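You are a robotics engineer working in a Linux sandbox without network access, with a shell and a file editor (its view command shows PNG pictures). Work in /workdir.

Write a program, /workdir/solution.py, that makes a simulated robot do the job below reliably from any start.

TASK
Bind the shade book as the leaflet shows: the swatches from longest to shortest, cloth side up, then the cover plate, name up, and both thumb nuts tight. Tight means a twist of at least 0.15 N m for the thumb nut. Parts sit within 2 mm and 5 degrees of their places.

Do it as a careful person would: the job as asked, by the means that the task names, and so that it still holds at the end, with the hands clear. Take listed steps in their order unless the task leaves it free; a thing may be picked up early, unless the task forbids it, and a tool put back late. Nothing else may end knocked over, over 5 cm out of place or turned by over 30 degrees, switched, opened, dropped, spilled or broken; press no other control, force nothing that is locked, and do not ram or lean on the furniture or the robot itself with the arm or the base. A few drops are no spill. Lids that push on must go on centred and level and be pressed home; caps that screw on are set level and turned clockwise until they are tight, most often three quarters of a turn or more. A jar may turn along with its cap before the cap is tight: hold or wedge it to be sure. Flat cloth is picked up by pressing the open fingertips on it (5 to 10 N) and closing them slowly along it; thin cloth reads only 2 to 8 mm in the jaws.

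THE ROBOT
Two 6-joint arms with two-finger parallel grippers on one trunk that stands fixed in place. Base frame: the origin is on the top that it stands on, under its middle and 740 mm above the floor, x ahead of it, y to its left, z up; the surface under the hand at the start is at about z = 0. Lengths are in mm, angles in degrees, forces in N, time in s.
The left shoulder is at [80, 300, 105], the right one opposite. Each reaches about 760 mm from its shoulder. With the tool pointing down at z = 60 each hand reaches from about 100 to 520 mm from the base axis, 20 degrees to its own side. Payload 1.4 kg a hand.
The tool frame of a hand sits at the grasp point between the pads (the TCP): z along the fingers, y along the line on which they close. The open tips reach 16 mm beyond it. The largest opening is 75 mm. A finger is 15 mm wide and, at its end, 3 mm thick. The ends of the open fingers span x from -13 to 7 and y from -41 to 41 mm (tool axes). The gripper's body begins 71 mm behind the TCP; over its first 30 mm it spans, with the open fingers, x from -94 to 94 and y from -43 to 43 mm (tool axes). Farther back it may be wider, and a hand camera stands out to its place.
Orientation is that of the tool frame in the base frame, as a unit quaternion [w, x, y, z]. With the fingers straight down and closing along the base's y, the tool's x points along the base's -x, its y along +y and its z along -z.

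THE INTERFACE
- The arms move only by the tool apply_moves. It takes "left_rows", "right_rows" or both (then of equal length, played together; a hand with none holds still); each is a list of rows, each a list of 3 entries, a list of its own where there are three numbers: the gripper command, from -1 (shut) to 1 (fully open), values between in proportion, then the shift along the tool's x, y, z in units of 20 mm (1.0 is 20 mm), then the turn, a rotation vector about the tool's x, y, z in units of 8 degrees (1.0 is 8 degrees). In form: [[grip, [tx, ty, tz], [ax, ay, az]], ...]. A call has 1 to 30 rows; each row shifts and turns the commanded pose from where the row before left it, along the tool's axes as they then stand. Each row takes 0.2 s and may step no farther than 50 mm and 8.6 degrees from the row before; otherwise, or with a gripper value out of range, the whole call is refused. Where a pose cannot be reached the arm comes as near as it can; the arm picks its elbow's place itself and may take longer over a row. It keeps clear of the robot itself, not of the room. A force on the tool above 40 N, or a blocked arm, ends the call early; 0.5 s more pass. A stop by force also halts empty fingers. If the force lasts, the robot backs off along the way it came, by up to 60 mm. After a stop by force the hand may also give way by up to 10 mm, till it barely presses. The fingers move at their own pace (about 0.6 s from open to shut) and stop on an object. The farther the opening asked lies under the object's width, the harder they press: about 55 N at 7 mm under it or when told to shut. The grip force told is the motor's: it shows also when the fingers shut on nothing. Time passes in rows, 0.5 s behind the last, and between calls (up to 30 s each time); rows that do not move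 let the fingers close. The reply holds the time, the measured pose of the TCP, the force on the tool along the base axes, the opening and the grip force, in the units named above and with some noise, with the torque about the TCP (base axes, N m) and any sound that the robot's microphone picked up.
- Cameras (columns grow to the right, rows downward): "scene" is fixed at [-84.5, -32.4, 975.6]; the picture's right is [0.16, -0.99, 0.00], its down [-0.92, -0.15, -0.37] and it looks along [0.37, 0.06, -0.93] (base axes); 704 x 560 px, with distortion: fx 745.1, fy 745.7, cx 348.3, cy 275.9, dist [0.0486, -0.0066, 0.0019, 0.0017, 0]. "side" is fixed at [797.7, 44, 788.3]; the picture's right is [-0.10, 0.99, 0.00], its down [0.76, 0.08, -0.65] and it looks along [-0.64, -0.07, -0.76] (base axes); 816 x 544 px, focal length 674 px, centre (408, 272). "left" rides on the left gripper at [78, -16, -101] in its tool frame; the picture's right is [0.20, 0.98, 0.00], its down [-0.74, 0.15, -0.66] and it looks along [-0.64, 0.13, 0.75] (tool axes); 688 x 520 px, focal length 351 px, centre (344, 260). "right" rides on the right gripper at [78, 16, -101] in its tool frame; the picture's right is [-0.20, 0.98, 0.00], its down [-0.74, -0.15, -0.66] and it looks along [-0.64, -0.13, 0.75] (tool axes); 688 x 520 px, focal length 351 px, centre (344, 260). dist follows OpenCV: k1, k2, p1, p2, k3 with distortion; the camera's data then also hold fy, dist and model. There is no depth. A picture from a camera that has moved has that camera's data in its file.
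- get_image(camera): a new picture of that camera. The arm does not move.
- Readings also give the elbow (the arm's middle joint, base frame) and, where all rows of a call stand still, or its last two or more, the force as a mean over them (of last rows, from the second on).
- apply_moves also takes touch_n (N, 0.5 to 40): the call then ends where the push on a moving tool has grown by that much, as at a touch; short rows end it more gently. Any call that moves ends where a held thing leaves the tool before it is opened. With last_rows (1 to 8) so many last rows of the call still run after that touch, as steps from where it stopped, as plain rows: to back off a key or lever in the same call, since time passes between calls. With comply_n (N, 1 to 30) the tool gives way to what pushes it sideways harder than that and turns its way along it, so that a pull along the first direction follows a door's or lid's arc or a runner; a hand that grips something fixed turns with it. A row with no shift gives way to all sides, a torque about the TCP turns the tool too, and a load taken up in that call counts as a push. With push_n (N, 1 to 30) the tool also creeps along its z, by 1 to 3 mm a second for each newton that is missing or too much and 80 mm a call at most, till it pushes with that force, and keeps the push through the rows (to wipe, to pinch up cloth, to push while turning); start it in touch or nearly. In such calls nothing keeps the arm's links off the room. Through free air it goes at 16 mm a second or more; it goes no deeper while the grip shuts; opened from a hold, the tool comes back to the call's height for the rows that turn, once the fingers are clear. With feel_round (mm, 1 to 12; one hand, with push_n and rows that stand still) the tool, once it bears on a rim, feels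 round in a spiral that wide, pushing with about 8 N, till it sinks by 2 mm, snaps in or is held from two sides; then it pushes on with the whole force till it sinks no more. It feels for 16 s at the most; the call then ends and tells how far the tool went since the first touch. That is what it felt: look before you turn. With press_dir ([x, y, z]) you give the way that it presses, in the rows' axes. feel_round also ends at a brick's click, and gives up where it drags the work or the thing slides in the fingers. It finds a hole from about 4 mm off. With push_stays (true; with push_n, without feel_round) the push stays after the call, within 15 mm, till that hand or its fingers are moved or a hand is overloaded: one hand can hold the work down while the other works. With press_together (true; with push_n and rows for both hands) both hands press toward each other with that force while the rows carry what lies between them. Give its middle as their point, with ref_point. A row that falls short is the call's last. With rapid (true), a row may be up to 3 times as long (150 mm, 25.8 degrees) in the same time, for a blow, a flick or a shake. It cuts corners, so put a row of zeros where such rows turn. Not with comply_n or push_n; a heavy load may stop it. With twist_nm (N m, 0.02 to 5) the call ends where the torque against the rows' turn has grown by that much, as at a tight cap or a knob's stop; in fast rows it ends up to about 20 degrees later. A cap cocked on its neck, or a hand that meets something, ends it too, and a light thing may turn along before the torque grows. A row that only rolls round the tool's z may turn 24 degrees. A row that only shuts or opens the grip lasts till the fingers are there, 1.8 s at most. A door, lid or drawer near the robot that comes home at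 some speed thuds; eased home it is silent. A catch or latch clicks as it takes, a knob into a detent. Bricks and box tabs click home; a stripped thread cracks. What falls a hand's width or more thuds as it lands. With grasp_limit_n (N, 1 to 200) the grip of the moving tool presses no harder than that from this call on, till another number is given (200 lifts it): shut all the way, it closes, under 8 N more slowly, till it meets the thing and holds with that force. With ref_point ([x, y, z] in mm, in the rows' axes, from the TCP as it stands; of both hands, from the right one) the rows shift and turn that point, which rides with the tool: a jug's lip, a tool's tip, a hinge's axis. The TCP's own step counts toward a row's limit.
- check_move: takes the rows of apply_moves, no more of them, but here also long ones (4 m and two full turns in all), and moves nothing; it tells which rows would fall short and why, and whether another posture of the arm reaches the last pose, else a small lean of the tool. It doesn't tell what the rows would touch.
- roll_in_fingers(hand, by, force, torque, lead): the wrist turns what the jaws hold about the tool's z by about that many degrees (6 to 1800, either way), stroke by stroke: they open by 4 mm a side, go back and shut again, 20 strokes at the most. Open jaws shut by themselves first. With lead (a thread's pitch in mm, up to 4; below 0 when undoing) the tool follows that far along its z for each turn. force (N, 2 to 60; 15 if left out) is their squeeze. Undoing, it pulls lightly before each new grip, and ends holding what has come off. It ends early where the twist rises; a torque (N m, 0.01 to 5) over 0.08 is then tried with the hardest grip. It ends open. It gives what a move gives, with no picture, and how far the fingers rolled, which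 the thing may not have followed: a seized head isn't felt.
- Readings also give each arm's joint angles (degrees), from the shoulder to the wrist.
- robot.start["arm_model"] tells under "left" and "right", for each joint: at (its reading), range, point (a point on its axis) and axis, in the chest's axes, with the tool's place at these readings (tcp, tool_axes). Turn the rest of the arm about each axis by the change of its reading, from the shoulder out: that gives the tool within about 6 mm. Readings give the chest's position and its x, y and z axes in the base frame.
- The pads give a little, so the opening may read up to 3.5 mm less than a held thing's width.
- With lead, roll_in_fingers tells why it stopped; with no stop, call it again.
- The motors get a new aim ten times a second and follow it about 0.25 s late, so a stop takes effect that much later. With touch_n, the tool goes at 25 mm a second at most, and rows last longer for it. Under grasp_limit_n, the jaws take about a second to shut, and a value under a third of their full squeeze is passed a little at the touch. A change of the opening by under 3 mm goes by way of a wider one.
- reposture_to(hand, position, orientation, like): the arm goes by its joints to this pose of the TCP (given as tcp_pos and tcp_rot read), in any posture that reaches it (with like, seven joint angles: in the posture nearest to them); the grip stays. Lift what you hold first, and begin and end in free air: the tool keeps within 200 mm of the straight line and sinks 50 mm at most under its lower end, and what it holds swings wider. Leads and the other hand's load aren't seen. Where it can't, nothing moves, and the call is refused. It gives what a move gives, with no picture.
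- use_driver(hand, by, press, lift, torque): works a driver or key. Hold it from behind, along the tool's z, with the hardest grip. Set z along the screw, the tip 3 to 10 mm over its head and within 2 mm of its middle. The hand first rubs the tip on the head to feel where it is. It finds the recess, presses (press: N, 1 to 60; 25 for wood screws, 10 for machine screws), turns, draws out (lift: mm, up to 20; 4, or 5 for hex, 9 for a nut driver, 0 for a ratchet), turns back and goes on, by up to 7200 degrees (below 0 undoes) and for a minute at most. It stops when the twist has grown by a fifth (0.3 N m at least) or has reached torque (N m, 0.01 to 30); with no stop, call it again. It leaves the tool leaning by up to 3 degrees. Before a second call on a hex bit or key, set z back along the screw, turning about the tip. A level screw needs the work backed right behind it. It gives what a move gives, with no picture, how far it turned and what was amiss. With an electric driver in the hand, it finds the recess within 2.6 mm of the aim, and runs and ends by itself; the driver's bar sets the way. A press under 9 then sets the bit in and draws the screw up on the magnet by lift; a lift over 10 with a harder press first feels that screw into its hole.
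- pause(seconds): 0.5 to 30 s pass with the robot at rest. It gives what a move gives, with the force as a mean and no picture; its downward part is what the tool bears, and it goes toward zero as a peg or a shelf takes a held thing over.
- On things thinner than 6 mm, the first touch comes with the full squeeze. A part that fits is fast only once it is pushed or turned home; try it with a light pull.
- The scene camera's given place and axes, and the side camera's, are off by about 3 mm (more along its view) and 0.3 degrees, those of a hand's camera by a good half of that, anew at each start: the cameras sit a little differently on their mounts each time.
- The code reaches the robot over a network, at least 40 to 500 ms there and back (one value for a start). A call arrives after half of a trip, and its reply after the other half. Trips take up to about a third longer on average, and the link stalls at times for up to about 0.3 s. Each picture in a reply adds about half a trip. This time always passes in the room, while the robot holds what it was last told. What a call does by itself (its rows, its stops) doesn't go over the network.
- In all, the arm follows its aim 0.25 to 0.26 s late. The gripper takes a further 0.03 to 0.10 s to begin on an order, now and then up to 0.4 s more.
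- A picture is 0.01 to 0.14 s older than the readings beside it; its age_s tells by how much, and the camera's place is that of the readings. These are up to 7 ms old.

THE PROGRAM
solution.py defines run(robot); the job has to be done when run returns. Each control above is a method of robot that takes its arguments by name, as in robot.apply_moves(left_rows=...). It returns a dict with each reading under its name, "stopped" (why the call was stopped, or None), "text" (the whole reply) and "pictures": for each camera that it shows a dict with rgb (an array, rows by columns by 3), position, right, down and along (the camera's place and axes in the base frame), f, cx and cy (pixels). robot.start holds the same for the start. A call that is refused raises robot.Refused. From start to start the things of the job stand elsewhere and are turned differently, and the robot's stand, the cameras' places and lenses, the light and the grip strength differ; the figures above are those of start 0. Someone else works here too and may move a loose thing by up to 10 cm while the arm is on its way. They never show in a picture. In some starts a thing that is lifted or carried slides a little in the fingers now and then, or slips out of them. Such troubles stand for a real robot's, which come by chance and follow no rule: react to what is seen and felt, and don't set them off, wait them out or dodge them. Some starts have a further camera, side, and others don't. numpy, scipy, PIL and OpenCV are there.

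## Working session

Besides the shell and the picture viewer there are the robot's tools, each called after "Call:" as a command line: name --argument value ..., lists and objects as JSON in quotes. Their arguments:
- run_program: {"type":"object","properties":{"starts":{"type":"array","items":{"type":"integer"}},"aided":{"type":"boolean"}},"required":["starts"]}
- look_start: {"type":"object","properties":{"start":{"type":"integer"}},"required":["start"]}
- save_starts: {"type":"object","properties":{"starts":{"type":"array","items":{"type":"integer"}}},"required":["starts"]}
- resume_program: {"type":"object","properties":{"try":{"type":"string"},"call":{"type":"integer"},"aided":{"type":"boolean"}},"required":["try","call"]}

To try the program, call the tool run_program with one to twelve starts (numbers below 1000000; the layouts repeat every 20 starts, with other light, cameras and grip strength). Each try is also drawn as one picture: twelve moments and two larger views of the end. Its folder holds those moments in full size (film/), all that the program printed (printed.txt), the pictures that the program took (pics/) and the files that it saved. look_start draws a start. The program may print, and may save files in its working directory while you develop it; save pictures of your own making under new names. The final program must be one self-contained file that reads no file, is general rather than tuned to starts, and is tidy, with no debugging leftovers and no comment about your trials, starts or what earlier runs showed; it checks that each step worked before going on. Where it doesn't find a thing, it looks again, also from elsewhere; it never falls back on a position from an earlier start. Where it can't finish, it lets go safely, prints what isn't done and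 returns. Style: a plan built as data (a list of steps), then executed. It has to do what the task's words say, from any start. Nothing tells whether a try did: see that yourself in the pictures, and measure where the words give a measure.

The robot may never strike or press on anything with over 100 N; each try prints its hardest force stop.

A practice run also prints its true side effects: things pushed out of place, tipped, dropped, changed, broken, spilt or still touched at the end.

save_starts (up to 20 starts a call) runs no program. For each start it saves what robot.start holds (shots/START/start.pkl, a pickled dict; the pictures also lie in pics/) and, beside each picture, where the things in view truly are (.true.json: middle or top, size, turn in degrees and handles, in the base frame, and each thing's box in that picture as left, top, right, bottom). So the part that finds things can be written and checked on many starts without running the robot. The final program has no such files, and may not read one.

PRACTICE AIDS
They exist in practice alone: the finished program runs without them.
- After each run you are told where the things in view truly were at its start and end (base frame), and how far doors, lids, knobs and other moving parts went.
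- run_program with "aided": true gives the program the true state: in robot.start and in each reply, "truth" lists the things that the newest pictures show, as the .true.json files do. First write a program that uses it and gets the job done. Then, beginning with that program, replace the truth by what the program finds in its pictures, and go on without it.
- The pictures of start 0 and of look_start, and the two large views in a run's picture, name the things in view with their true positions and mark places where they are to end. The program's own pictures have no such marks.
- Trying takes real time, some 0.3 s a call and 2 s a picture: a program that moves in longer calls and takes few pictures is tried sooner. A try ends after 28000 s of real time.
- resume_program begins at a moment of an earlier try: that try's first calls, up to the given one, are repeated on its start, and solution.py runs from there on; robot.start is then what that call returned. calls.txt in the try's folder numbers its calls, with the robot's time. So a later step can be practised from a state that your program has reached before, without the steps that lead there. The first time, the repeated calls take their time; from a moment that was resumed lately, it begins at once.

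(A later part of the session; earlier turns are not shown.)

Call:
run_program --starts '[100,101,102,103,104,105,106,107,108,109,110,111]' --aided false

```text
start 100: the program ran to its end; ended at 1405 s after 657 calls; force stops 0; side effects: none; picture: runs/021_start100/film.png
truly, at the start (base frame, mm): blue swatch middle [287.0, -160.0, 22.0], turned -90.0 degrees; red swatch middle [298.0, 310.0, 22.0], turned -90.0 degrees; green swatch middle [309.0, 130.0, 22.0], turned -90.0 degrees; black swatch middle [355.0, 220.0, 22.0], turned -90.0 degrees; yellow swatch middle [366.0, -70.0, 22.0], turned -90.0 degrees; pink swatch middle [206.0, -70.0, 22.0], turned -90.0 degrees; teal swatch middle [197.0, 220.0, 22.0], turned -90.0 degrees; cover plate middle [374.0, -250.0, 22.0], turned -90.0 degrees; thumb nut middle [132.0, -217.0, 18.0], turned 0.0 degrees; thumb nut middle [282.0, -314.0, 12.0], turned 176.0 degrees; shade book leaflet middle [572.0, 47.0, 133.0], turned -90.0 degrees; shade book back middle [285.0, 30.0, 34.0], turned -90.0 degrees; shade book board middle [290.0, 30.0, 10.0], turned -90.0 degrees
truly, at the end (base frame, mm): blue swatch middle [286.0, 30.0, 24.0], turned -90.0 degrees; red swatch middle [298.0, 30.0, 27.0], turned -90.0 degrees; green swatch middle [308.0, 30.0, 30.0], turned -91.0 degrees; black swatch middle [320.0, 30.0, 33.0], turned -90.0 degrees; yellow swatch middle [330.0, 30.0, 36.0], turned -90.0 degrees; pink swatch middle [341.0, 30.0, 39.0], turned -91.0 degrees; teal swatch middle [352.0, 30.0, 42.0], turned -91.0 degrees; cover plate middle [363.0, 29.0, 46.0], turned -90.0 degrees; thumb nut middle [389.0, 29.0, 55.0], turned -15.0 degrees; thumb nut middle [337.0, 30.0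, 55.0], turned -58.0 degrees; shade book back middle [284.0, 30.0, 34.0], turned -90.0 degrees; shade book board middle [290.0, 30.0, 10.0], turned -90.0 degrees
bind red - stopped in row 9 (left hand): the held thing left the tool; the commanded pose is now the measured one
bind cover - the cover does not go on
fasten far - the nut does not go on
The book is bound and both nuts are tight.

start 101: the program ran to its end; ended at 1004 s after 439 calls; force stops 0; side effects: none; picture: runs/021_start101/film.png
truly, at the start (base frame, mm): blue swatch middle [287.0, -210.0, 22.0], turned -90.0 degrees; red swatch middle [298.0, 260.0, 22.0], turned -90.0 degrees; green swatch middle [309.0, 80.0, 22.0], turned -90.0 degrees; black swatch middle [355.0, 170.0, 22.0], turned -90.0 degrees; yellow swatch middle [366.0, -120.0, 22.0], turned -90.0 degrees; pink swatch middle [206.0, -120.0, 22.0], turned -90.0 degrees; teal swatch middle [197.0, 170.0, 22.0], turned -90.0 degrees; cover plate middle [374.0, -300.0, 22.0], turned -90.0 degrees; thumb nut middle [270.0, -364.0, 7.0], turned 61.0 degrees; thumb nut middle [184.0, -398.0, 7.0], turned 85.0 degrees; shade book leaflet middle [568.0, -44.0, 133.0], turned -91.0 degrees; shade book back middle [285.0, -20.0, 34.0], turned -90.0 degrees; shade book board middle [290.0, -20.0, 10.0], turned -90.0 degrees
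truly, at the end (base frame, mm): blue swatch middle [286.0, -20.0, 24.0], turned -91.0 degrees; red swatch middle [297.0, -20.0, 27.0], turned -91.0 degrees; green swatch middle [308.0, -19.0, 30.0], turned -91.0 degrees; black swatch middle [319.0, -20.0, 33.0], turned -91.0 degrees; yellow swatch middle [330.0, -20.0, 36.0], turned -91.0 degrees; pink swatch middle [341.0, -20.0, 39.0], turned -91.0 degrees; teal swatch middle [352.0, -20.0, 42.0], turned -91.0 degrees; cover plate middle [363.0, -21.0, 46.0], turned -90.0 degrees; thumb nut middle [389.0, -21.0, 55.0], turned 95.0 degrees; thumb nut middle [337.0, -21.0, 55.0], turned 92.0 degrees
The book is bound and both nuts are tight.

start 102: the program ran to its end; ended at 949 s after 430 calls; force stops 0; side effects: none; picture: runs/021_start102/film.png
truly, at the start (base frame, mm): blue swatch middle [337.0, -110.0, 22.0], turned -90.0 degrees; red swatch middle [348.0, 360.0, 22.0], turned -90.0 degrees; green swatch middle [359.0, 180.0, 22.0], turned -90.0 degrees; black swatch middle [405.0, 270.0, 22.0], turned -90.0 degrees; yellow swatch middle [416.0, -20.0, 22.0], turned -90.0 degrees; pink swatch middle [256.0, -20.0, 22.0], turned -90.0 degrees; teal swatch middle [247.0, 270.0, 22.0], turned -90.0 degrees; cover plate middle [424.0, -200.0, 22.0], turned -90.0 degrees; thumb nut middle [401.0, -294.0, 7.0], turned 12.0 degrees; thumb nut middle [254.0, -276.0, 7.0], turned -8.0 degrees; shade book back middle [335.0, 80.0, 34.0], turned -90.0 degrees; shade book board middle [340.0, 80.0, 10.0], turned -90.0 degrees; shade book leaflet middle [623.0, 84.0, 133.0], turned -90.0 degrees
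truly, at the end (base frame, mm): blue swatch middle [336.0, 80.0, 24.0], turned -90.0 degrees; red swatch middle [347.0, 80.0, 27.0], turned -91.0 degrees; green swatch middle [359.0, 80.0, 30.0], turned -91.0 degrees; black swatch middle [369.0, 80.0, 33.0], turned -91.0 degrees; yellow swatch middle [380.0, 80.0, 36.0], turned -90.0 degrees; pink swatch middle [392.0, 79.0, 39.0], turned -91.0 degrees; teal swatch middle [402.0, 80.0, 42.0], turned -91.0 degrees; cover plate middle [413.0, 80.0, 46.0], turned -91.0 degrees; thumb nut middle [440.0, 79.0, 55.0], turned -19.0 degrees; thumb nut middle [388.0, 79.0, 55.0], turned -134.0 degrees; shade book back middle [335.0, 80.0, 34.0], turned -91.0 degrees; shade book board middle [340.0, 80.0, 10.0], turned -90.0 degrees
bind green - stopped in row 9 (left hand): the held thing left the tool; the commanded pose is now the measured one
The book is bound and both nuts are tight.

start 103: the program ran to its end; ended at 1015 s after 414 calls; force stops 0; side effects: none; picture: runs/021_start103/film.png
truly, at the start (base frame, mm): blue swatch middle [337.0, -210.0, 22.0], turned -90.0 degrees; red swatch middle [348.0, 260.0, 22.0], turned -90.0 degrees; green swatch middle [359.0, 80.0, 22.0], turned -90.0 degrees; black swatch middle [405.0, 170.0, 22.0], turned -90.0 degrees; yellow swatch middle [416.0, -120.0, 22.0], turned -90.0 degrees; pink swatch middle [256.0, -120.0, 22.0], turned -90.0 degrees; teal swatch middle [247.0, 170.0, 22.0], turned -90.0 degrees; cover plate middle [424.0, -300.0, 22.0], turned -90.0 degrees; thumb nut middle [197.0, -362.0, 9.0], turned -28.0 degrees; thumb nut middle [334.0, -397.0, 7.0], turned -140.0 degrees; shade book back middle [335.0, -20.0, 34.0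], turned -90.0 degrees; shade book board middle [340.0, -20.0, 10.0], turned -90.0 degrees; shade book leaflet middle [619.0, -48.0, 133.0], turned -90.0 degrees
truly, at the end (base frame, mm): blue swatch middle [338.0, -21.0, 24.0], turned -90.0 degrees; red swatch middle [349.0, -20.0, 27.0], turned -91.0 degrees; green swatch middle [360.0, -20.0, 30.0], turned -91.0 degrees; black swatch middle [371.0, -20.0, 33.0], turned -91.0 degrees; yellow swatch middle [382.0, -21.0, 36.0], turned -91.0 degrees; pink swatch middle [393.0, -21.0, 39.0], turned -91.0 degrees; teal swatch middle [404.0, -21.0, 42.0], turned -90.0 degrees; cover plate middle [416.0, -21.0, 46.0], turned -90.0 degrees; thumb nut middle [441.0, -21.0, 55.0], turned 4.0 degrees; thumb nut middle [389.0, -21.0, 55.0], turned 157.0 degrees; shade book back middle [336.0, -20.0, 34.0], turned -91.0 degrees; shade book board middle [340.0, -20.0, 10.0], turned -90.0 degrees
The book is bound and both nuts are tight.

start 104: the program ran to its end; ended at 964 s after 440 calls; force stops 0; side effects: none; picture: runs/021_start104/film.png
truly, at the start (base frame, mm): blue swatch middle [337.0, -210.0, 22.0], turned -90.0 degrees; red swatch middle [348.0, 260.0, 22.0], turned -90.0 degrees; green swatch middle [359.0, 80.0, 22.0], turned -90.0 degrees; black swatch middle [405.0, 170.0, 22.0], turned -90.0 degrees; yellow swatch middle [416.0, -120.0, 22.0], turned -90.0 degrees; pink swatch middle [256.0, -120.0, 22.0], turned -90.0 degrees; teal swatch middle [247.0, 170.0, 22.0], turned -90.0 degrees; cover plate middle [424.0, -300.0, 22.0], turned -90.0 degrees; thumb nut middle [182.0, -365.0, 7.0], turned -58.0 degrees; thumb nut middle [279.0, -370.0, 7.0], turned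 -141.0 degrees; shade book back middle [335.0, -20.0, 34.0], turned -90.0 degrees; shade book board middle [340.0, -20.0, 10.0], turned -90.0 degrees; shade book leaflet middle [623.0, -19.0, 133.0], turned -90.0 degrees
truly, at the end (base frame, mm): blue swatch middle [337.0, -21.0, 24.0], turned -91.0 degrees; red swatch middle [348.0, -21.0, 27.0], turned -90.0 degrees; green swatch middle [359.0, -21.0, 30.0], turned -90.0 degrees; black swatch middle [370.0, -21.0, 33.0], turned -91.0 degrees; yellow swatch middle [381.0, -21.0, 36.0], turned -90.0 degrees; pink swatch middle [392.0, -21.0, 39.0], turned -91.0 degrees; teal swatch middle [403.0, -21.0, 42.0], turned -90.0 degrees; cover plate middle [414.0, -21.0, 46.0], turned -90.0 degrees; thumb nut middle [441.0, -21.0, 55.0], turned 157.0 degrees; thumb nut middle [389.0, -21.0, 55.0], turned -125.0 degrees; shade book back middle [336.0, -20.0, 34.0], turned -91.0 degrees
The book is bound and both nuts are tight.

start 105: the program ran to its end; ended at 1317 s after 525 calls; force stops 0; side effects: none; picture: runs/021_start105/film.png
truly, at the start (base frame, mm): blue swatch middle [337.0, -110.0, 22.0], turned -90.0 degrees; red swatch middle [348.0, 360.0, 22.0], turned -90.0 degrees; green swatch middle [359.0, 180.0, 22.0], turned -90.0 degrees; black swatch middle [405.0, 270.0, 22.0], turned -90.0 degrees; yellow swatch middle [416.0, -20.0, 22.0], turned -90.0 degrees; pink swatch middle [256.0, -20.0, 22.0], turned -90.0 degrees; teal swatch middle [247.0, 270.0, 22.0], turned -90.0 degrees; cover plate middle [424.0, -200.0, 22.0], turned -90.0 degrees; thumb nut middle [161.0, -198.0, 7.0], turned 123.0 degrees; thumb nut middle [158.0, -257.0, 7.0], turned -28.0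 degrees; shade book back middle [335.0, 80.0, 34.0], turned -90.0 degrees; shade book board middle [340.0, 80.0, 10.0], turned -90.0 degrees; shade book leaflet middle [615.0, 80.0, 133.0], turned -90.0 degrees
truly, at the end (base frame, mm): blue swatch middle [338.0, 81.0, 24.0], turned -90.0 degrees; red swatch middle [348.0, 81.0, 27.0], turned -90.0 degrees; green swatch middle [360.0, 81.0, 30.0], turned -90.0 degrees; black swatch middle [370.0, 81.0, 33.0], turned -90.0 degrees; yellow swatch middle [381.0, 81.0, 36.0], turned -90.0 degrees; pink swatch middle [392.0, 81.0, 39.0], turned -90.0 degrees; teal swatch middle [403.0, 81.0, 42.0], turned -90.0 degrees; cover plate middle [414.0, 80.0, 46.0], turned -90.0 degrees; thumb nut middle [441.0, 80.0, 55.0], turned 24.0 degrees; thumb nut middle [389.0, 80.0, 55.0], turned -20.0 degrees; shade book back middle [336.0, 80.0, 34.0], turned -90.0 degrees; shade book board middle [340.0, 80.0, 10.0], turned -90.0 degrees
fasten far - the nut does not go on
The book is bound and both nuts are tight.

start 106: the program ran to its end; ended at 870 s after 376 calls; force stops 0; side effects: none; picture: runs/021_start106/film.png
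truly, at the start (base frame, mm): blue swatch middle [337.0, -210.0, 22.0], turned -90.0 degrees; red swatch middle [348.0, 260.0, 22.0], turned -90.0 degrees; green swatch middle [359.0, 80.0, 22.0], turned -90.0 degrees; black swatch middle [405.0, 170.0, 22.0], turned -90.0 degrees; yellow swatch middle [416.0, -120.0, 22.0], turned -90.0 degrees; pink swatch middle [256.0, -120.0, 22.0], turned -90.0 degrees; teal swatch middle [247.0, 170.0, 22.0], turned -90.0 degrees; cover plate middle [424.0, -300.0, 22.0], turned -90.0 degrees; thumb nut middle [208.0, -395.0, 7.0], turned -106.0 degrees; thumb nut middle [154.0, -143.0, 7.0], turned 4.0 degrees; shade book back middle [335.0, -20.0, 34.0], turned -90.0 degrees; shade book board middle [340.0, -20.0, 10.0], turned -90.0 degrees; shade book leaflet middle [615.0, -20.0, 133.0], turned -90.0 degrees
truly, at the end (base frame, mm): blue swatch middle [338.0, -20.0, 24.0], turned -90.0 degrees; red swatch middle [349.0, -21.0, 27.0], turned -90.0 degrees; green swatch middle [360.0, -21.0, 30.0], turned -90.0 degrees; black swatch middle [371.0, -20.0, 33.0], turned -91.0 degrees; yellow swatch middle [382.0, -21.0, 36.0], turned -91.0 degrees; pink swatch middle [393.0, -21.0, 39.0], turned -90.0 degrees; teal swatch middle [404.0, -21.0, 42.0], turned -91.0 degrees; cover plate middle [414.0, -21.0, 46.0], turned -90.0 degrees; thumb nut middle [441.0, -21.0, 55.0], turned -125.0 degrees; thumb nut middle [389.0, -21.0, 55.0], turned -83.0 degrees; shade book back middle [336.0, -20.0, 34.0], turned -91.0 degrees; shade book board middle [340.0, -20.0, 10.0], turned -90.0 degrees
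The book is bound and both nuts are tight.

start 107: the program ran to its end; ended at 1886 s after 643 calls; force stops 0; side effects: none; picture: runs/021_start107/film.png
truly, at the start (base frame, mm): blue swatch middle [337.0, -160.0, 22.0], turned -90.0 degrees; red swatch middle [348.0, 310.0, 22.0], turned -90.0 degrees; green swatch middle [359.0, 130.0, 22.0], turned -90.0 degrees; black swatch middle [405.0, 220.0, 22.0], turned -90.0 degrees; yellow swatch middle [416.0, -70.0, 22.0], turned -90.0 degrees; pink swatch middle [256.0, -70.0, 22.0], turned -90.0 degrees; teal swatch middle [247.0, 220.0, 22.0], turned -90.0 degrees; cover plate middle [424.0, -250.0, 22.0], turned -90.0 degrees; thumb nut middle [164.0, -6.0, 12.0], turned 89.0 degrees; thumb nut middle [211.0, -223.0, 18.0], turned 87.0 degrees; shade book back middle [335.0, 30.0, 34.0], turned -90.0 degrees; shade book board middle [340.0, 30.0, 10.0], turned -90.0 degrees; shade book leaflet middle [616.0, 34.0, 133.0], turned -90.0 degrees
truly, at the end (base frame, mm): blue swatch middle [338.0, 30.0, 24.0], turned -90.0 degrees; red swatch middle [348.0, 31.0, 27.0], turned -90.0 degrees; green swatch middle [360.0, 31.0, 30.0], turned -90.0 degrees; black swatch middle [370.0, 31.0, 33.0], turned -91.0 degrees; yellow swatch middle [382.0, 31.0, 36.0], turned -90.0 degrees; pink swatch middle [392.0, 31.0, 39.0], turned -90.0 degrees; teal swatch middle [403.0, 31.0, 42.0], turned -90.0 degrees; cover plate middle [414.0, 30.0, 46.0], turned -90.0 degrees; thumb nut middle [164.0, -6.0, 12.0], turned 89.0 degrees; thumb nut middle [296.0, -43.0, 18.0], turned 102.0 degrees; shade book back middle [335.0, 31.0, 34.0], turned -90.0 degrees; shade book board middle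 [340.0, 30.0, 10.0], turned -90.0 degrees
bind green - stopped in row 9 (left hand): the held thing left the tool; the commanded pose is now the measured one
fasten far - the board is not seen from over the posts
fasten far - stopped in row 11 (left hand): the held thing left the tool; the commanded pose is now the measured one
fasten far - the nut cannot be made out for sure
fasten far - the nut cannot be made out for sure
fasten far - the nut cannot be made out for sure
fasten far - the nut cannot be made out for sure
fasten far - the nut cannot be made out for sure
fasten far - the nut cannot be made out for sure
Not done: fasten far; fasten near; retighten far

start 108: the program ran to its end; ended at 966 s after 441 calls; force stops 0; side effects: none; picture: runs/021_start108/film.png
truly, at the start (base frame, mm): blue swatch middle [337.0, -110.0, 22.0], turned -90.0 degrees; red swatch middle [348.0, 360.0, 22.0], turned -90.0 degrees; green swatch middle [359.0, 180.0, 22.0], turned -90.0 degrees; black swatch middle [405.0, 270.0, 22.0], turned -90.0 degrees; yellow swatch middle [416.0, -20.0, 22.0], turned -90.0 degrees; pink swatch middle [256.0, -20.0, 22.0], turned -90.0 degrees; teal swatch middle [247.0, 270.0, 22.0], turned -90.0 degrees; cover plate middle [424.0, -200.0, 22.0], turned -90.0 degrees; thumb nut middle [258.0, -219.0, 18.0], turned 36.0 degrees; thumb nut middle [317.0, -268.0, 7.0], turned 34.0 degrees; shade book back middle [335.0, 80.0, 34.0], turned -90.0 degrees; shade book board middle [340.0, 80.0, 10.0], turned -90.0 degrees; shade book leaflet middle [615.0, 80.0, 133.0], turned -90.0 degrees
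truly, at the end (base frame, mm): blue swatch middle [336.0, 81.0, 24.0], turned -91.0 degrees; red swatch middle [347.0, 80.0, 27.0], turned -91.0 degrees; green swatch middle [357.0, 81.0, 30.0], turned -91.0 degrees; black swatch middle [368.0, 80.0, 33.0], turned -91.0 degrees; yellow swatch middle [380.0, 80.0, 36.0], turned -91.0 degrees; pink swatch middle [390.0, 80.0, 39.0], turned -91.0 degrees; teal swatch middle [402.0, 80.0, 42.0], turned -91.0 degrees; cover plate middle [412.0, 80.0, 46.0], turned -90.0 degrees; thumb nut middle [439.0, 79.0, 55.0], turned -15.0 degrees; thumb nut middle [387.0, 80.0, 55.0], turned -113.0 degrees; shade book back middle [334.0, 80.0, 34.0], turned -90.0 degrees; shade book board middle [340.0, 80.0, 10.0], turned -90.0 degrees
The book is bound and both nuts are tight.

start 109: the program ran to its end; ended at 1044 s after 465 calls; force stops 0; side effects: none; picture: runs/021_start109/film.png
truly, at the start (base frame, mm): blue swatch middle [337.0, -210.0, 22.0], turned -90.0 degrees; red swatch middle [348.0, 260.0, 22.0], turned -90.0 degrees; green swatch middle [359.0, 80.0, 22.0], turned -90.0 degrees; black swatch middle [405.0, 170.0, 22.0], turned -90.0 degrees; yellow swatch middle [416.0, -120.0, 22.0], turned -90.0 degrees; pink swatch middle [256.0, -120.0, 22.0], turned -90.0 degrees; teal swatch middle [247.0, 170.0, 22.0], turned -90.0 degrees; cover plate middle [424.0, -300.0, 22.0], turned -90.0 degrees; thumb nut middle [165.0, -54.0, 7.0], turned 68.0 degrees; thumb nut middle [273.0, -385.0, 7.0], turned 94.0 degrees; shade book back middle [335.0, -20.0, 34.0], turned -90.0 degrees; shade book board middle [340.0, -20.0, 10.0], turned -90.0 degrees; shade book leaflet middle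 [613.0, -18.0, 133.0], turned -90.0 degrees
truly, at the end (base frame, mm): blue swatch middle [338.0, -20.0, 24.0], turned -91.0 degrees; red swatch middle [349.0, -20.0, 27.0], turned -91.0 degrees; green swatch middle [360.0, -20.0, 30.0], turned -91.0 degrees; black swatch middle [371.0, -20.0, 33.0], turned -91.0 degrees; yellow swatch middle [382.0, -20.0, 36.0], turned -91.0 degrees; pink swatch middle [393.0, -20.0, 39.0], turned -91.0 degrees; teal swatch middle [404.0, -21.0, 42.0], turned -91.0 degrees; cover plate middle [414.0, -21.0, 46.0], turned -90.0 degrees; thumb nut middle [389.0, -21.0, 55.0], turned 61.0 degrees; thumb nut middle [441.0, -21.0, 55.0], turned 47.0 degrees
bind teal - the board is not seen from over the posts
bind teal - the board is not seen from over the posts
bind teal - the board is not seen from over the posts
The book is bound and both nuts are tight.

start 110: the program ran to its end; ended at 926 s after 408 calls; force stops 0; side effects: none; picture: runs/021_start110/film.png
truly, at the start (base frame, mm): blue swatch middle [337.0, -110.0, 22.0], turned -90.0 degrees; red swatch middle [348.0, 360.0, 22.0], turned -90.0 degrees; green swatch middle [359.0, 180.0, 22.0], turned -90.0 degrees; black swatch middle [405.0, 270.0, 22.0], turned -90.0 degrees; yellow swatch middle [416.0, -20.0, 22.0], turned -90.0 degrees; pink swatch middle [256.0, -20.0, 22.0], turned -90.0 degrees; teal swatch middle [247.0, 270.0, 22.0], turned -90.0 degrees; cover plate middle [424.0, -200.0, 22.0], turned -90.0 degrees; thumb nut middle [195.0, -226.0, 18.0], turned -51.0 degrees; thumb nut middle [143.0, -77.0, 7.0], turned 84.0 degrees; shade book back middle [335.0, 80.0, 34.0], turned -90.0 degrees; shade book board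 middle [340.0, 80.0, 10.0], turned -90.0 degrees; shade book leaflet middle [615.0, 80.0, 133.0], turned -90.0 degrees
truly, at the end (base frame, mm): blue swatch middle [337.0, 80.0, 24.0], turned -91.0 degrees; red swatch middle [348.0, 80.0, 27.0], turned -91.0 degrees; green swatch middle [359.0, 80.0, 30.0], turned -91.0 degrees; black swatch middle [370.0, 80.0, 33.0], turned -91.0 degrees; yellow swatch middle [381.0, 80.0, 36.0], turned -91.0 degrees; pink swatch middle [392.0, 80.0, 39.0], turned -91.0 degrees; teal swatch middle [403.0, 79.0, 42.0], turned -91.0 degrees; cover plate middle [414.0, 79.0, 46.0], turned -90.0 degrees; thumb nut middle [440.0, 79.0, 55.0], turned -110.0 degrees; thumb nut middle [388.0, 79.0, 55.0], turned 45.0 degrees; shade book back middle [335.0, 80.0, 34.0], turned -91.0 degrees; shade book board middle [340.0, 80.0, 10.0], turned -90.0 degrees
The book is bound and both nuts are tight.

start 111: the program ran to its end; ended at 934 s after 396 calls; force stops 0; side effects: none; picture: runs/021_start111/film.png
truly, at the start (base frame, mm): blue swatch middle [337.0, -210.0, 22.0], turned -90.0 degrees; red swatch middle [348.0, 260.0, 22.0], turned -90.0 degrees; green swatch middle [359.0, 80.0, 22.0], turned -90.0 degrees; black swatch middle [405.0, 170.0, 22.0], turned -90.0 degrees; yellow swatch middle [416.0, -120.0, 22.0], turned -90.0 degrees; pink swatch middle [256.0, -120.0, 22.0], turned -90.0 degrees; teal swatch middle [247.0, 170.0, 22.0], turned -90.0 degrees; cover plate middle [424.0, -300.0, 22.0], turned -90.0 degrees; thumb nut middle [161.0, -107.0, 7.0], turned -83.0 degrees; thumb nut middle [323.0, -294.0, 18.0], turned 108.0 degrees; shade book back middle [335.0, -20.0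, 34.0], turned -90.0 degrees; shade book board middle [340.0, -20.0, 10.0], turned -90.0 degrees; shade book leaflet middle [615.0, -20.0, 133.0], turned -90.0 degrees
truly, at the end (base frame, mm): blue swatch middle [337.0, -21.0, 24.0], turned -90.0 degrees; red swatch middle [347.0, -21.0, 27.0], turned -90.0 degrees; green swatch middle [359.0, -21.0, 30.0], turned -91.0 degrees; black swatch middle [370.0, -20.0, 33.0], turned -91.0 degrees; yellow swatch middle [380.0, -21.0, 36.0], turned -90.0 degrees; pink swatch middle [392.0, -21.0, 39.0], turned -90.0 degrees; teal swatch middle [402.0, -21.0, 42.0], turned -90.0 degrees; cover plate middle [413.0, -21.0, 46.0], turned -91.0 degrees; thumb nut middle [387.0, -21.0, 55.0], turned -165.0 degrees; thumb nut middle [439.0, -21.0, 54.0], turned 7.0 degrees; shade book back middle [334.0, -20.0, 34.0], turned -91.0 degrees; shade book board middle [340.0, -20.0, 10.0], turned -90.0 degrees
The book is bound and both nuts are tight.
```

```bash
cd /workdir/runs; grep -v "CHECK " 021_start107/out.txt | awk '/CHECKPOINT.*cover/{f=1} f' | cut -c1-260 | head -120
```

```text
[192|p41|386s] CHECKPOINT 192 ('bind', 'cover')
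[192|p41|386s] sweeps far [('right', 20, 100), ('right', 25, 120), ('right', 30, 120), ('left', 15, 120), ('left', 20, 120), ('left', 25, 120), ('left', 30, 120)]
[194|p42|392s] nut spot [ 210.33 -220.7    20.  ] 493.8
[194|p42|392s] nut spot [163.65  -3.38   9.  ] 227.67
[196|p43|399s]   look r  [ 210.7 -219.    89.5] d [1.4 1.1 0.4] [ 0.3 -0.1  0. ] sd [0.21 0.37 0.42] boa103/125
[196|p43|399s] nut 0.87 [ 210.45 -220.39   19.92] 0.02 -136.61
[197|p43|399s] grasp 5.81 right [ 205.45 -220.39   29.27] lean 20.0 heading -0.0 bank 0.0 pinch [-1.5  0.  10.5] 42.0 own 22.78466993045768 free 2.576184236372912 hover [ -0.   0. -32.]
[198|p43|408s] resync right [-0.55 -0.19 -0.27 -0.26 -0.41 -0.82]
[201|p44|413s]   look r  [ 193.5 -221.6   58.6] d [-0.3 -0.1 -0.7] [ 0.1  0.3 -0. ] sd [0.22 0.3  0.27] boa192/216 pos9/13
[201|p44|413s] nut 0.9 [ 209.55 -220.6    20.73] 2.55 10.27
[204|p44|420s] closing [-0.13 -1.74 -2.79]
[207|p45|422s]   look r  [ 203.1 -219.7   42.5] d [-0.7 -0.  -0.8] [ 0.1  0.2 -0. ] sd [0.24 0.29 0.24] boa154/201 held 0.97 [-1.4  0.1  7.9] 21.9 gap 24.0
[209|p45|431s] resync right [ 0.   -0.8   0.17 -0.88 -0.33 -0.09]
[211|p45|436s] resync right [ 0.   -0.1  -0.23 -1.08 -0.13  0.01]
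[213|p46|437s]   look r  [431.8  27.1  86. ] d [ 0.2 -0.9 -0. ] [-0.1 -0.1 -0. ] sd [0.18 0.17 0.2 ] boa109/181 pos24/34 cov21/21 held 0.57 [ 5.5 -0.1  7.7] 27.5 gap 24.0
[213|p46|437s] hover [ 9.11  7.97 -0.  ] 11.85 [-4.27  5.29  0.21]
[215|p47|442s]   look r  [437.1  30.4  84.4] d [ 0.5 -1.4 -0.4] [-0.1  0.  -0.1] sd [0.22 0.24 0.23] boa112/180 pos34/46 cov27/27 held 0.57 [ 1.1  0.1 12.6] 8.6 gap 24.0
[215|p47|442s] hover [-1.62 -0.38 -0.  ] 7.74 [ 12.56 -14.78   0.13]
[216|p47|447s] resync right [-0.02  0.46 -3.33  1.51 -0.16 -0.15]
[218|p47|452s] resync right [-0.02 -0.64 -1.13  0.31 -0.06 -0.05]
[220|p48|453s]   look r  [434.9  29.3  82.6] d [-1.  -2.3 -0.9] [ 0.  -0.1 -0. ] sd [0.21 0.24 0.29] boa105/169 pos13/28 cov20/20 held 0.88 [-0.1 -0.  15.9] 15.5 gap 24.0
[220|p48|453s] hover [ 1.15  1.38 -0.  ] 2.21 [-0.92  1.93  0.12]
[221|p48|457s] resync right [ 0.09  0.62 -0.91  0.24 -0.1   0.06]
[223|p48|462s] resync right [-0.31  0.42 -1.61  0.54 -0.2  -0.24]
[225|p49|463s]   look r  [431.8  29.6  91.6] d [ 0.6 -1.  -0.1] [-0.1 -0.1 -0.1] sd [0.17 0.16 0.21] boa124/178 pos26/37 cov22/22 held 0.98 [-0.1 -0.  15.9] 15.7 gap 24.0
[225|p49|463s] hover [3.65 0.9  0.  ] 11.39 [ 0.49 -0.78 -0.12]
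[228|p50|466s]   look r  [434.7  31.3  89.5] d [-0.1  0.   0.4] [-0. -0. -0.] sd [0.16 0.13 0.18] boa108/179 pos27/37 cov22/22 held 0.95 [-0.2 -0.  15.9] 15.8 gap 24.0
[228|p50|466s] hover [ 0.62 -0.95 -0.  ] 9.32 [ 0.74 -1.27  0.09]
[236|p51|477s]   look r  [434.   30.6  88.6] d [-0.1 -0.1 -0.2] [-0.  0.  0.] sd [0.15 0.15 0.19] boa120/177 pos28/37 cov22/22 held 0.95 [-0.2 -0.  16. ] 15.9 gap 24.0
[236|p51|477s] hover [ 1.28 -0.21 -0.  ] 8.39 [ 0.46 -1.01  0.33]
[241|p51|486s] in [-1.07  0.62 -0.55] [-0.37  0.21 41.84]
[242|p51|490s] in [-0.79  0.68 -0.61] [-0.37  0.33 41.85]
[243|p51|495s] in [-0.62 -0.   -0.93] [-0.47  0.33 41.83]
[244|p51|499s] in [-0.15  0.64 -0.81] [-0.48  0.33 41.84]
[245|p51|503s] resync right [-0.16 -1.38 -0.45 -0.03 -0.1   0.15]
[247|p51|507s] resync right [-0.06 -0.78  0.65 -1.03 -0.    0.05]
[249|p52|508s]   look r  [431.2  28.2  88.2] d [-0.4 -1.  -0.3] [-0.  -0.2 -0. ] sd [0.18 0.15 0.2 ] boa109/172 pos17/30 cov20/20 held 0.92 [-0.2 -0.  16. ] 15.8 gap 24.0
[249|p52|508s] hover [ 4.64  2.56 -0.  ] 7.78 [-1.03  1.12  0.11]
[251|p53|513s]   look r  [434.8  31.6 100.4] d [ 0.1 -0.5  0.1] [-0.  -0.2 -0. ] sd [0.18 0.15 0.2 ] boa119/187 pos34/46 cov29/29 held 0.93 [-0.2  0.  16. ] 15.8 gap 24.0
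[251|p53|513s] hover [ 0.44 -1.44 -0.  ] 20.3 [ 1.72 -1.96  0.08]
[259|p54|524s]   look r  [433.8  30.1 103.5] d [-0.3 -0.2 -0.4] [-0. -0. -0.] sd [0.19 0.18 0.25] boa129/190 pos35/46 cov30/31 held 0.9 [-0.2 -0.  16. ] 15.8 gap 24.0
[259|p54|524s] hover [ 1.23  0.03 -0.  ] 23.33 [ 1.48 -2.02  0.17]
[265|p55|532s]   look r  [433.9  29.7 111.7] d [ 0.2 -0.9 -0.4] [-0.  -0.1 -0.1] sd [0.19 0.16 0.23] boa140/198 pos32/46 cov33/33 held 0.9 [-0.2  0.  16. ] 15.7 gap 24.0
[265|p55|532s] hover [ 0.73  0.04 -0.  ] 31.63 [ 1.73 -2.58  0.33]
[269|p55|541s] in [-2.84 -0.   -1.06] [-0.71  0.74 41.39]
[270|p55|545s] in [-2.42  0.06 -0.92] [-0.7   0.87 41.24]
[271|p55|549s] in [-1.95  0.49 -0.9 ] [-0.69  0.99 41.25]
[272|p55|554s] in [-1.21 -0.49 -0.57] [-0.83  0.88 41.49]
[274|p56|557s]   look r  [432.2  29.8  94.4] d [-0.8 -0.5 -0.4] [-0.  -0.1  0. ] sd [0.19 0.18 0.27] boa115/178 pos31/43 cov23/23 held 0.96 [-0.2 -0.  16. ] 15.5 gap 24.0
[274|p56|557s] hover [3.5  0.98 0.  ] 14.03 [-0.24  0.2  -0.05]
[282|p57|568s]   look r  [432.4  29.1 107.6] d [-1.3 -0.8 -0.9] [-0.  -0.1  0. ] sd [0.19 0.15 0.24] boa145/190 pos32/46 cov31/31 held 0.92 [-0.2 -0.  16. ] 15.5 gap 24.0
[282|p57|568s] hover [ 2.72  1.21 -0.  ] 27.32 [ 0.31 -0.84  0.52]
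[286|p57|575s] resync right [ 0.1  -0.8   1.9   5.11  0.    0.  ]
[288|p57|578s] resync right [ 0.1  -0.5   0.8   6.81  0.33  0.  ]
[290|p57|581s] resync right [ 0.   -1.6   2.2   5.57  0.2   0.  ]
[292|p57|584s] resync right [ 0.    2.3  -5.    9.28  0.2   0.  ]
[294|p58|585s]   look r UNSURE [450.8  45.4 134.7] d [ 0.1 -0.  -0.1] [ 0.  -0.  -0.1] sd [0.64 0.62 0.71] boa37/170 pos0/23 cov1/25 held 0.81 [-0.2 -0.1 16.1] 15.7 gap 24.0
[294|p58|585s] TROUBLE fasten ('far',) the board is not seen from over the posts
[296|p59|593s]   look r  [256.5 -74.1  55.3] d [ 0.9 -1.7 -0.6] [ 0.  -0.  -0.1] sd [0.09 0.19 0.15] boa166/249 pos9/10 blu21/23 red22/22 tea10/11 held 0.95 [-0.3 -0.  16.1] 15.6 gap 24.0
[297|p59|596s] set down [259.11 -67.93  18.86] 1.3
[300|p60|598s]   look r  [254.6 -73.6  67.9] d [-0.3 -0.2 -0.5] [-0.1  0.   0. ] sd [0.12 0.22 0.17] boa154/237 pos16/23 blu15/23 red16/17 yel9/9 pin18/19 tea20/23 cov15/15
[300|p60|598s] nut 1.0 [258.52 -68.82  20.02] 0.04 119.63
[301|p60|604s] resync right [-0.12  1.26 -1.55  0.8   0.15  0.55]
[302|p60|605s] CHECKPOINT 302 clear
[302|p60|605s] sweeps far [('right', 25, 120), ('right', 30, 120), ('left', 15, 120), ('left', 20, 120), ('left', 25, 120), ('left', 30, 120)]
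[303|p61|605s] nut spot [258.94 -69.49  20.  ] 430.69
[303|p61|605s] nut spot [163.7   -3.48   9.  ] 230.29
[306|p62|614s]   look r  [247.5 -85.3  88.8] d [ 0.9 -0.6  0.2] [ 0. -0. -0.] sd [0.13 0.18 0.22] boa183/267 pos32/46 blu8/18 bla8/15 yel22/23 pin22/23 tea21/23 cov29/29
[306|p62|614s] nut 0.99 [258.4  -68.93  19.9 ] 0.04 88.58
[308|p62|620s] grasp 1.7 left [256.32 -65.33  29.65] lean 15.0 heading -60.0 bank 0.0 pinch [-1.5  0.  10.5] 42.0 own 115.18454491355871 free 3.0270463650112482 hover [  0.   0. -32.]
[310|p62|630s] resync left [ 0.16  0.63 -0.81  0.15 -0.07  0.09]
[312|p62|635s] resync left [ 0.16  0.33 -0.91  0.45 -0.07  0.09]
[314|p63|636s]   look l  [253.2 -55.6  57.8] d [-0.1  0.1 -1.1] [ 0.3 -0.2  0. ] sd [0.08 0.08 0.13] boa139/163 bla9/14 yel8/13 pin11/12 tea8/10 cov19/20 gre6/12
[314|p63|636s] nut 0.92 [258.71 -69.4   19.7 ] 0.2 -61.16
[315|p63|640s] closing [-0.63 -0.59 -1.37]
[318|p64|644s]   look l  [256.9 -63.8  36.4] d [ 0.6  0.7 -1. ] [ 0.2 -0.1  0. ] sd [0.06 0.07 0.11] boa130/155 bla5/10 yel7/9 gre7/12 held 0.91 [-1.9  0.2  9.3] 14.9 gap 22.6
[319|p64|647s] STOP apply_moves stopped in row 11 (left hand): the held thing left the tool; the commanded pose is now the measured one
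[319|p64|647s] TROUBLE fasten ('far',) stopped in row 11 (left hand): the held thing left the tool; the commanded pose is now the measured one
[322|p64|655s] CHECKPOINT 322 clear
[322|p64|655s] sweeps far [('right', 25, 120), ('right', 30, 120), ('left', 15, 120), ('left', 20, 120), ('left', 25, 120), ('left', 30, 120)]
[323|p65|655s] nut spot [295.73 -41.37  20.  ] 426.13
[323|p65|655s] nut spot [163.65  -3.38   9.  ] 227.67
[325|p65|664s] resync right [-0.76  0.42 -0.86  0.9  -0.62 -0.05]
[328|p66|669s]   look r  [279.9 -53.1  84.8] d [-0.5  0.4 -0.3] [-0.   0.1  0.2] sd [0.14 0.17 0.13] boa158/198 pos40/46 blu10/23 red21/23 yel14/18 pin23/23 tea21/23 cov28/29
[328|p66|669s] nut 0.99 [295.55 -40.39  15.76] 179.88 -114.14
[330|p66|681s] grasp 308.07 left [295.55 -34.73  27.79] lean 45.0 heading -90.0 bank 0.0 pinch [ 4.5  0.  12.5] 42.0 own 188.3079355084464 free 2.501660588325933 hover [  0.   0. -32.]
[332|p66|691s] resync left [-1.08  0.3  -0.85  0.46 -0.25 -0.58]
[335|p67|696s]   look l  [294.8 -10.6  48.2] d [-1.4  0.9  0.1] [ 0.3 -0.2  0.3] sd [0.09 0.18 0.05] boa150/188 blu3/12 red12/16 bla17/23 yel13/22 pin22/22 tea17/18 cov10/10 gre11/23
[339|p68|711s]   look r  [282.2 -54.1  83.5] d [0.2 0.  0.2] [-0.  -0.1  0. ] sd [0.14 0.16 0.13] boa147/194 pos34/46 blu10/23 red22/23 yel14/17 pin23/23 tea21/23 cov29/29 gre8/10
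[339|p68|711s] nut 1.01 [295.53 -40.32  15.81] 179.96 -64.52
[341|p68|722s] grasp 307.48 left [295.53 -33.25  26.42] lean 45.0 heading -90.0 bank 0.0 pinch [ 2.5  0.  12.5] 42.0 own 189.23003819898491 free 1.1360067234352798 hover [-16.     0.   -27.71]
[344|p69|733s]   look l  [296.8 -24.9  52.6] d [-0.2  0.3 -0.4] [ 0.1 -0.2 -0. ] sd [0.09 0.16 0.06] boa184/226 red4/11 bla9/18 yel21/23 pin18/18 tea15/15 gre1/14
[345|p69|740s] resync left [-0.72 -0.71 -1.63  1.1   1.04  0.89]
[349|p70|749s]   look r  [281.6 -54.1  81.9] d [ 0.1 -0.3  0. ] [-0. -0. -0.] sd [0.14 0.16 0.12] boa135/191 pos37/46 blu10/23 red22/23 yel12/16 pin23/23 tea21/23 cov29/29
[349|p70|749s] nut 0.99 [295.53 -40.24  15.8 ] 179.91 -123.47
[351|p70|760s] grasp 307.73 left [295.53 -33.17  26.4 ] lean 45.0 heading -90.0 bank 0.0 pinch [ 2.5  0.  12.5] 42.0 own 189.24385703728706 free 1.1196781464593357 hover [-16.     0.   -27.71]
[354|p71|770s]   look l  [293.9 -24.4  52.8] d [-0.1  0.3 -0.1] [ 0.  -0.1 -0. ] sd [0.1  0.14 0.06] boa180/228 red4/11 bla9/19 yel17/23 pin18/18 tea14/14 gre0/15
[355|p71|777s] resync left [ 0.07 -0.31 -2.03  1.5   1.15  1.29]
[359|p72|787s]   look r  [283.2 -54.   82.1] d [ 1.1 -0.8 -0.1] [ 0.  -0.  -0.1] sd [0.13 0.16 0.12] boa156/189 pos37/46 blu10/23 red22/23 yel12/16 pin23/23 tea21/23 cov29/29 gre11/13
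[359|p72|787s] nut 1.01 [295.45 -40.11  15.74] 179.93 -76.01
[361|p72|798s] grasp 307.95 left [295.45 -34.46  27.76] lean 45.0 heading -90.0 bank 0.0 pinch [ 4.5  0.  12.5] 42.0 own 189.2090501490839 free 2.4748116828455906 hover [  0.   0. -32.]
[364|p73|808s]   look l  [294.4 -10.8  46.9] d [-0.1  0.1 -0.1] [ 0.1 -0.   0.3] sd [0.09 0.17 0.05] boa149/186 blu3/12 red12/17 bla17/23 yel11/20 pin22/22 tea17/18 cov10/10 gre11/23
[365|p73|815s] resync left [-0.42  1.19 -1.63  1.4   0.84  1.08]
[369|p74|824s]   look r  [284.4 -53.9  84.4] d [ 0.3 -0.4  0.1] [ 0. -0. -0.] sd [0.14 0.17 0.13] boa141/201 pos38/46 blu10/23 red22/23 yel13/16 pin22/23 tea21/23 cov29/29 gre9/15
[369|p74|824s] nut 1.02 [295.51 -40.12  15.79] 179.88 -122.98
[371|p74|835s] grasp 307.88 left [295.51 -33.05  26.39] lean 45.0 heading -90.0 bank 0.0 pinch [ 2.5  0.  12.5] 42.0 own 189.1490158581184 free 1.110840888337325 hover [-16.     0.   -27.71]
[374|p75|845s]   look l  [296.3 -24.6  53.9] d [ 0.4 -0.1  0. ] [ 0.1 -0.2  0.1] sd [0.1  0.1  0.06] boa187/233 red2/11 bla13/17 yel15/23 pin15/18 tea14/15 gre5/14
[378|p76|860s]   look r  [284.4 -52.7  85.5] d [-0.4  0.7  0.3] [-0.  -0.   0.2] sd [0.12 0.16 0.12] boa149/203 pos39/46 blu10/23 red22/23 yel11/16 pin22/23 tea20/23 cov28/29 gre12/16
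[378|p76|860s] nut 0.99 [295.6  -40.48  15.75] 179.92 -109.77
[378|p76|860s] TROUBLE fasten ('far',) the nut cannot be made out for sure
[379|p76|866s] resync right [-0.94 -0.97 -1.73  1.09 -0.06  0.24]
[380|p76|867s] CHECKPOINT 380 clear
[380|p76|867s] sweeps far [('right', 25, 120), ('right', 30, 120), ('left', 15, 120), ('left', 20, 120), ('left', 25, 120), ('left', 30, 120)]
[381|p77|867s] nut spot [295.79 -41.02  20.  ] 412.71
[381|p77|867s] nut spot [163.7   -3.48   9.  ] 230.29
[384|p78|876s]   look r  [283.  -56.2  85.9] d [ 0.3 -0.3 -0.7] [-0.  0. -0.] sd [0.14 0.17 0.13] boa142/194 pos35/46 blu10/23 red22/23 yel12/15 pin22/23 tea21/23 cov28/29 gre9/15
[384|p78|876s] nut 1.01 [295.59 -40.15  15.78] 179.91 -117.49
[386|p78|887s] grasp 307.91 left [295.59 -33.08  26.39] lean 45.0 heading -90.0 bank 0.0 pinch [ 2.5  0.  12.5] 42.0 own 188.9934175304253 free 1.101927592789142 hover [-16.     0.   -27.71]
[389|p79|898s]   look l  [295.8 -22.5  55.8] d [-0.7  0.1  0.1] [ 0. -0. -0.] sd [0.09 0.25 0.06] boa199/243 red1/11 bla11/18 yel15/23 pin18/19 tea15/15 gre2/14
[390|p79|904s] resync left [-0.51 -0.5  -1.56  1.3   0.75  0.6 ]
```

```bash
cd /workdir/runs; grep -v "CHECK " 021_start109/out.txt | awk '/CHECKPOINT.*pink/{f=1} /CHECKPOINT.*teal/{f=0} f' | cut -c1-260 | head -70
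```

```text
[116|p26|198s] CHECKPOINT 116 ('bind', 'pink')
[116|p26|198s] grasp -0.81 left -8.0 17 [-8.    0.    9.25] 75.0 True tilt 0.0
[119|p27|209s]   look l  [253.9 175.1  56.4] d [-1.2 -1.1 -1.4] [ 0.3  0.4 -0.4] sd [0.12 0.09 0.17] boa49/194 pin8/12 tea122/137
[120|p27|211s] closing [-1.36 -1.09 -2.92]
[124|p28|220s]   look l UNSURE [408.5 -13.4  74.3] d [-0.6  0.  -0.7] [-0.  -0.  -0.1] sd [0.65 0.16 0.32] boa47/132 pin11/11 held 0.88 [-9.5 -0.3  5.2] 16.2 gap 54.8
[124|p28|220s] TROUBLE bind ('teal',) the board is not seen from over the posts
[126|p29|222s]   look l UNSURE [406.6 -11.6  97.2] d [-0.  -0.2 -0. ] [-0.1 -0.1  0. ] sd [0.69 0.18 0.42] boa56/141 pin11/11 held 0.8 [-9.5 -0.3  5.2] 16.3 gap 54.8
[128|p30|228s]   look l UNSURE [253.5 173.8  50.5] d [-0.2  0.4 -0.8] [0.1 0.1 0. ] sd [0.28 0.43 0.28] boa39/145 pos9/11 pin22/34 held 0.79 [-8.8 -0.2  4.9] 16.0 gap 54.8
[133|p30|234s] put back [-3.56  0.38  0.79] [ 0.8   1.15 -0.42]
[136|p30|241s] CHECKPOINT 136 clear
[136|p30|241s] grasp -0.81 left -8.0 17 [-8.    0.    9.25] 75.0 True tilt 0.0
[138|p31|247s]   look l UNSURE [251.8 176.   57.6] d [0.  0.8 0.7] [ 0.3 -0.3 -0.2] sd [0.33 0.46 0.37] boa51/197 pin8/14
[139|p31|249s] closing [-1.21  0.92 -3.59]
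[143|p32|258s]   look l UNSURE [410.  -15.   81.1] d [-0.   0.5 -0.2] [-0.1 -0.1  0. ] sd [0.67 0.16 0.36] boa54/135 pin10/10 held 0.71 [-8.2  0.2  5.5] 16.2 gap 54.9
[143|p32|258s] TROUBLE bind ('teal',) the board is not seen from over the posts
[145|p33|260s]   look l UNSURE [409.4 -14.7  96.9] d [0.2 0.6 0.3] [-0.1 -0.1  0. ] sd [0.69 0.24 0.45] boa53/142 pin10/10 held 0.77 [-8.9  0.1  5.9] 16.4 gap 54.9
[147|p34|266s]   look l UNSURE [254.6 175.2  51.7] d [-1.2 -0.3 -0.7] [ 0.   0.1 -0.2] sd [0.44 0.43 0.38] boa35/140 pos22/25 pin21/39 held 0.8 [-8.3  0.2  5.6] 16.2 gap 54.9
[149|p34|270s] put back [-3.42  1.04  0.89] [ 0.65  0.66 -0.26]
[152|p34|276s] resync left [-1.04  1.66 -2.55  1.74 -1.04 -1.3 ]
[153|p34|277s] CHECKPOINT 153 clear
[153|p34|277s] grasp -0.83 left -8.0 17 [-8.    0.    9.25] 75.0 True tilt 0.0
[155|p35|283s]   look l UNSURE [252.1 178.9  55.3] d [0.9 0.6 0.7] [ 0.3 -0.2 -0. ] sd [0.36 0.39 0.32] boa61/202 pin8/11
[156|p35|285s] closing [-0.64  2.02 -4.75]
[160|p36|294s]   look l UNSURE [411.2 -12.8  71.9] d [-0.3  0.3 -0.5] [-0.1 -0.   0. ] sd [0.66 0.18 0.37] boa52/131 held 0.75 [-6.9  0.3  3.5] 16.2 gap 55.1
[160|p36|294s] TROUBLE bind ('teal',) the board is not seen from over the posts
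[162|p37|296s]   look l UNSURE [411.5  -9.8  94.7] d [-0.5 -1.3 -0.6] [ 0.   0.1 -0. ] sd [0.72 0.2  0.43] boa49/141 pin9/9 held 0.74 [-5.5  0.2  2.2] 17.2 gap 55.1
[164|p38|303s]   look l UNSURE [258.8 174.7  49.6] d [-1.1 -0.7 -0.6] [ 0.1  0.1 -0.2] sd [0.53 0.5  0.44] boa34/135 pos25/27 pin23/43 held 0.75 [-6.9  0.4  3.6] 16.1 gap 55.1
[169|p38|308s] put back [-3.41  1.19  1.25] [1.23 1.48 0.14]
[172|p38|316s] CHECKPOINT 172 clear
[172|p38|316s] grasp -0.83 left -8.0 17 [-8.    0.    9.25] 75.0 True tilt 0.0
[174|p39|322s]   look l UNSURE [252.4 176.9  58. ] d [0.9 0.1 3. ] [-0.1 -0.4  0.1] sd [0.18 0.39 0.34] boa88/199 pos7/19 pin0/17
[175|p39|324s] closing [-0.57  1.04 -2.06]
[179|p40|333s]   look l  [414.  -12.9  81.6] d [-0.2  0.8 -0.2] [-0. -0.  0.] sd [0.65 0.15 0.34] boa57/136 pin11/11 held 0.87 [-9.1  0.2  6.4] 16.3 gap 54.5
[179|p40|333s] hover [-2.93 -3.47 -0.24] 16.13 [2.25 0.36 0.5 ]
[180|p40|337s] resync left [-0.05 -0.59  0.71 -0.84 -0.21 -0.32]
[183|p41|341s]   look l  [410.4 -15.6  81.8] d [-0.1  0.3 -0.1] [-0.  -0.1 -0.1] sd [0.64 0.16 0.33] boa57/140 pin11/11 held 0.83 [-9.2  0.1  6.6] 16.2 gap 54.5
[183|p41|341s] hover [ 0.35 -0.24  0.03] 16.48 [-1.6  -1.57 -0.07]
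[188|p41|348s] in [-0.75  0.81 -2.58] [ 0.17 -0.03 -0.02]
[189|p41|352s] in [ -0.33   1.65 -10.52] [0.84 0.69 0.19]
[190|p41|353s] down [-0.28  1.52  5.33] [ 0.02 -0.03  0.19]
[193|p42|356s]   look l  [409.4 -13.5  96.7] d [-0.6 -1.2  0.1] [-0.1 -0.2 -0.1] sd [0.39 0.17 0.45] boa81/161 pos44/50
[193|p42|356s] placed 0.96 [ 0.81  0.05 -0.63] [ 0.45  0.01 -0.18]
[193|p42|356s] book [-0.92  0.    0.  ] -0.0
```

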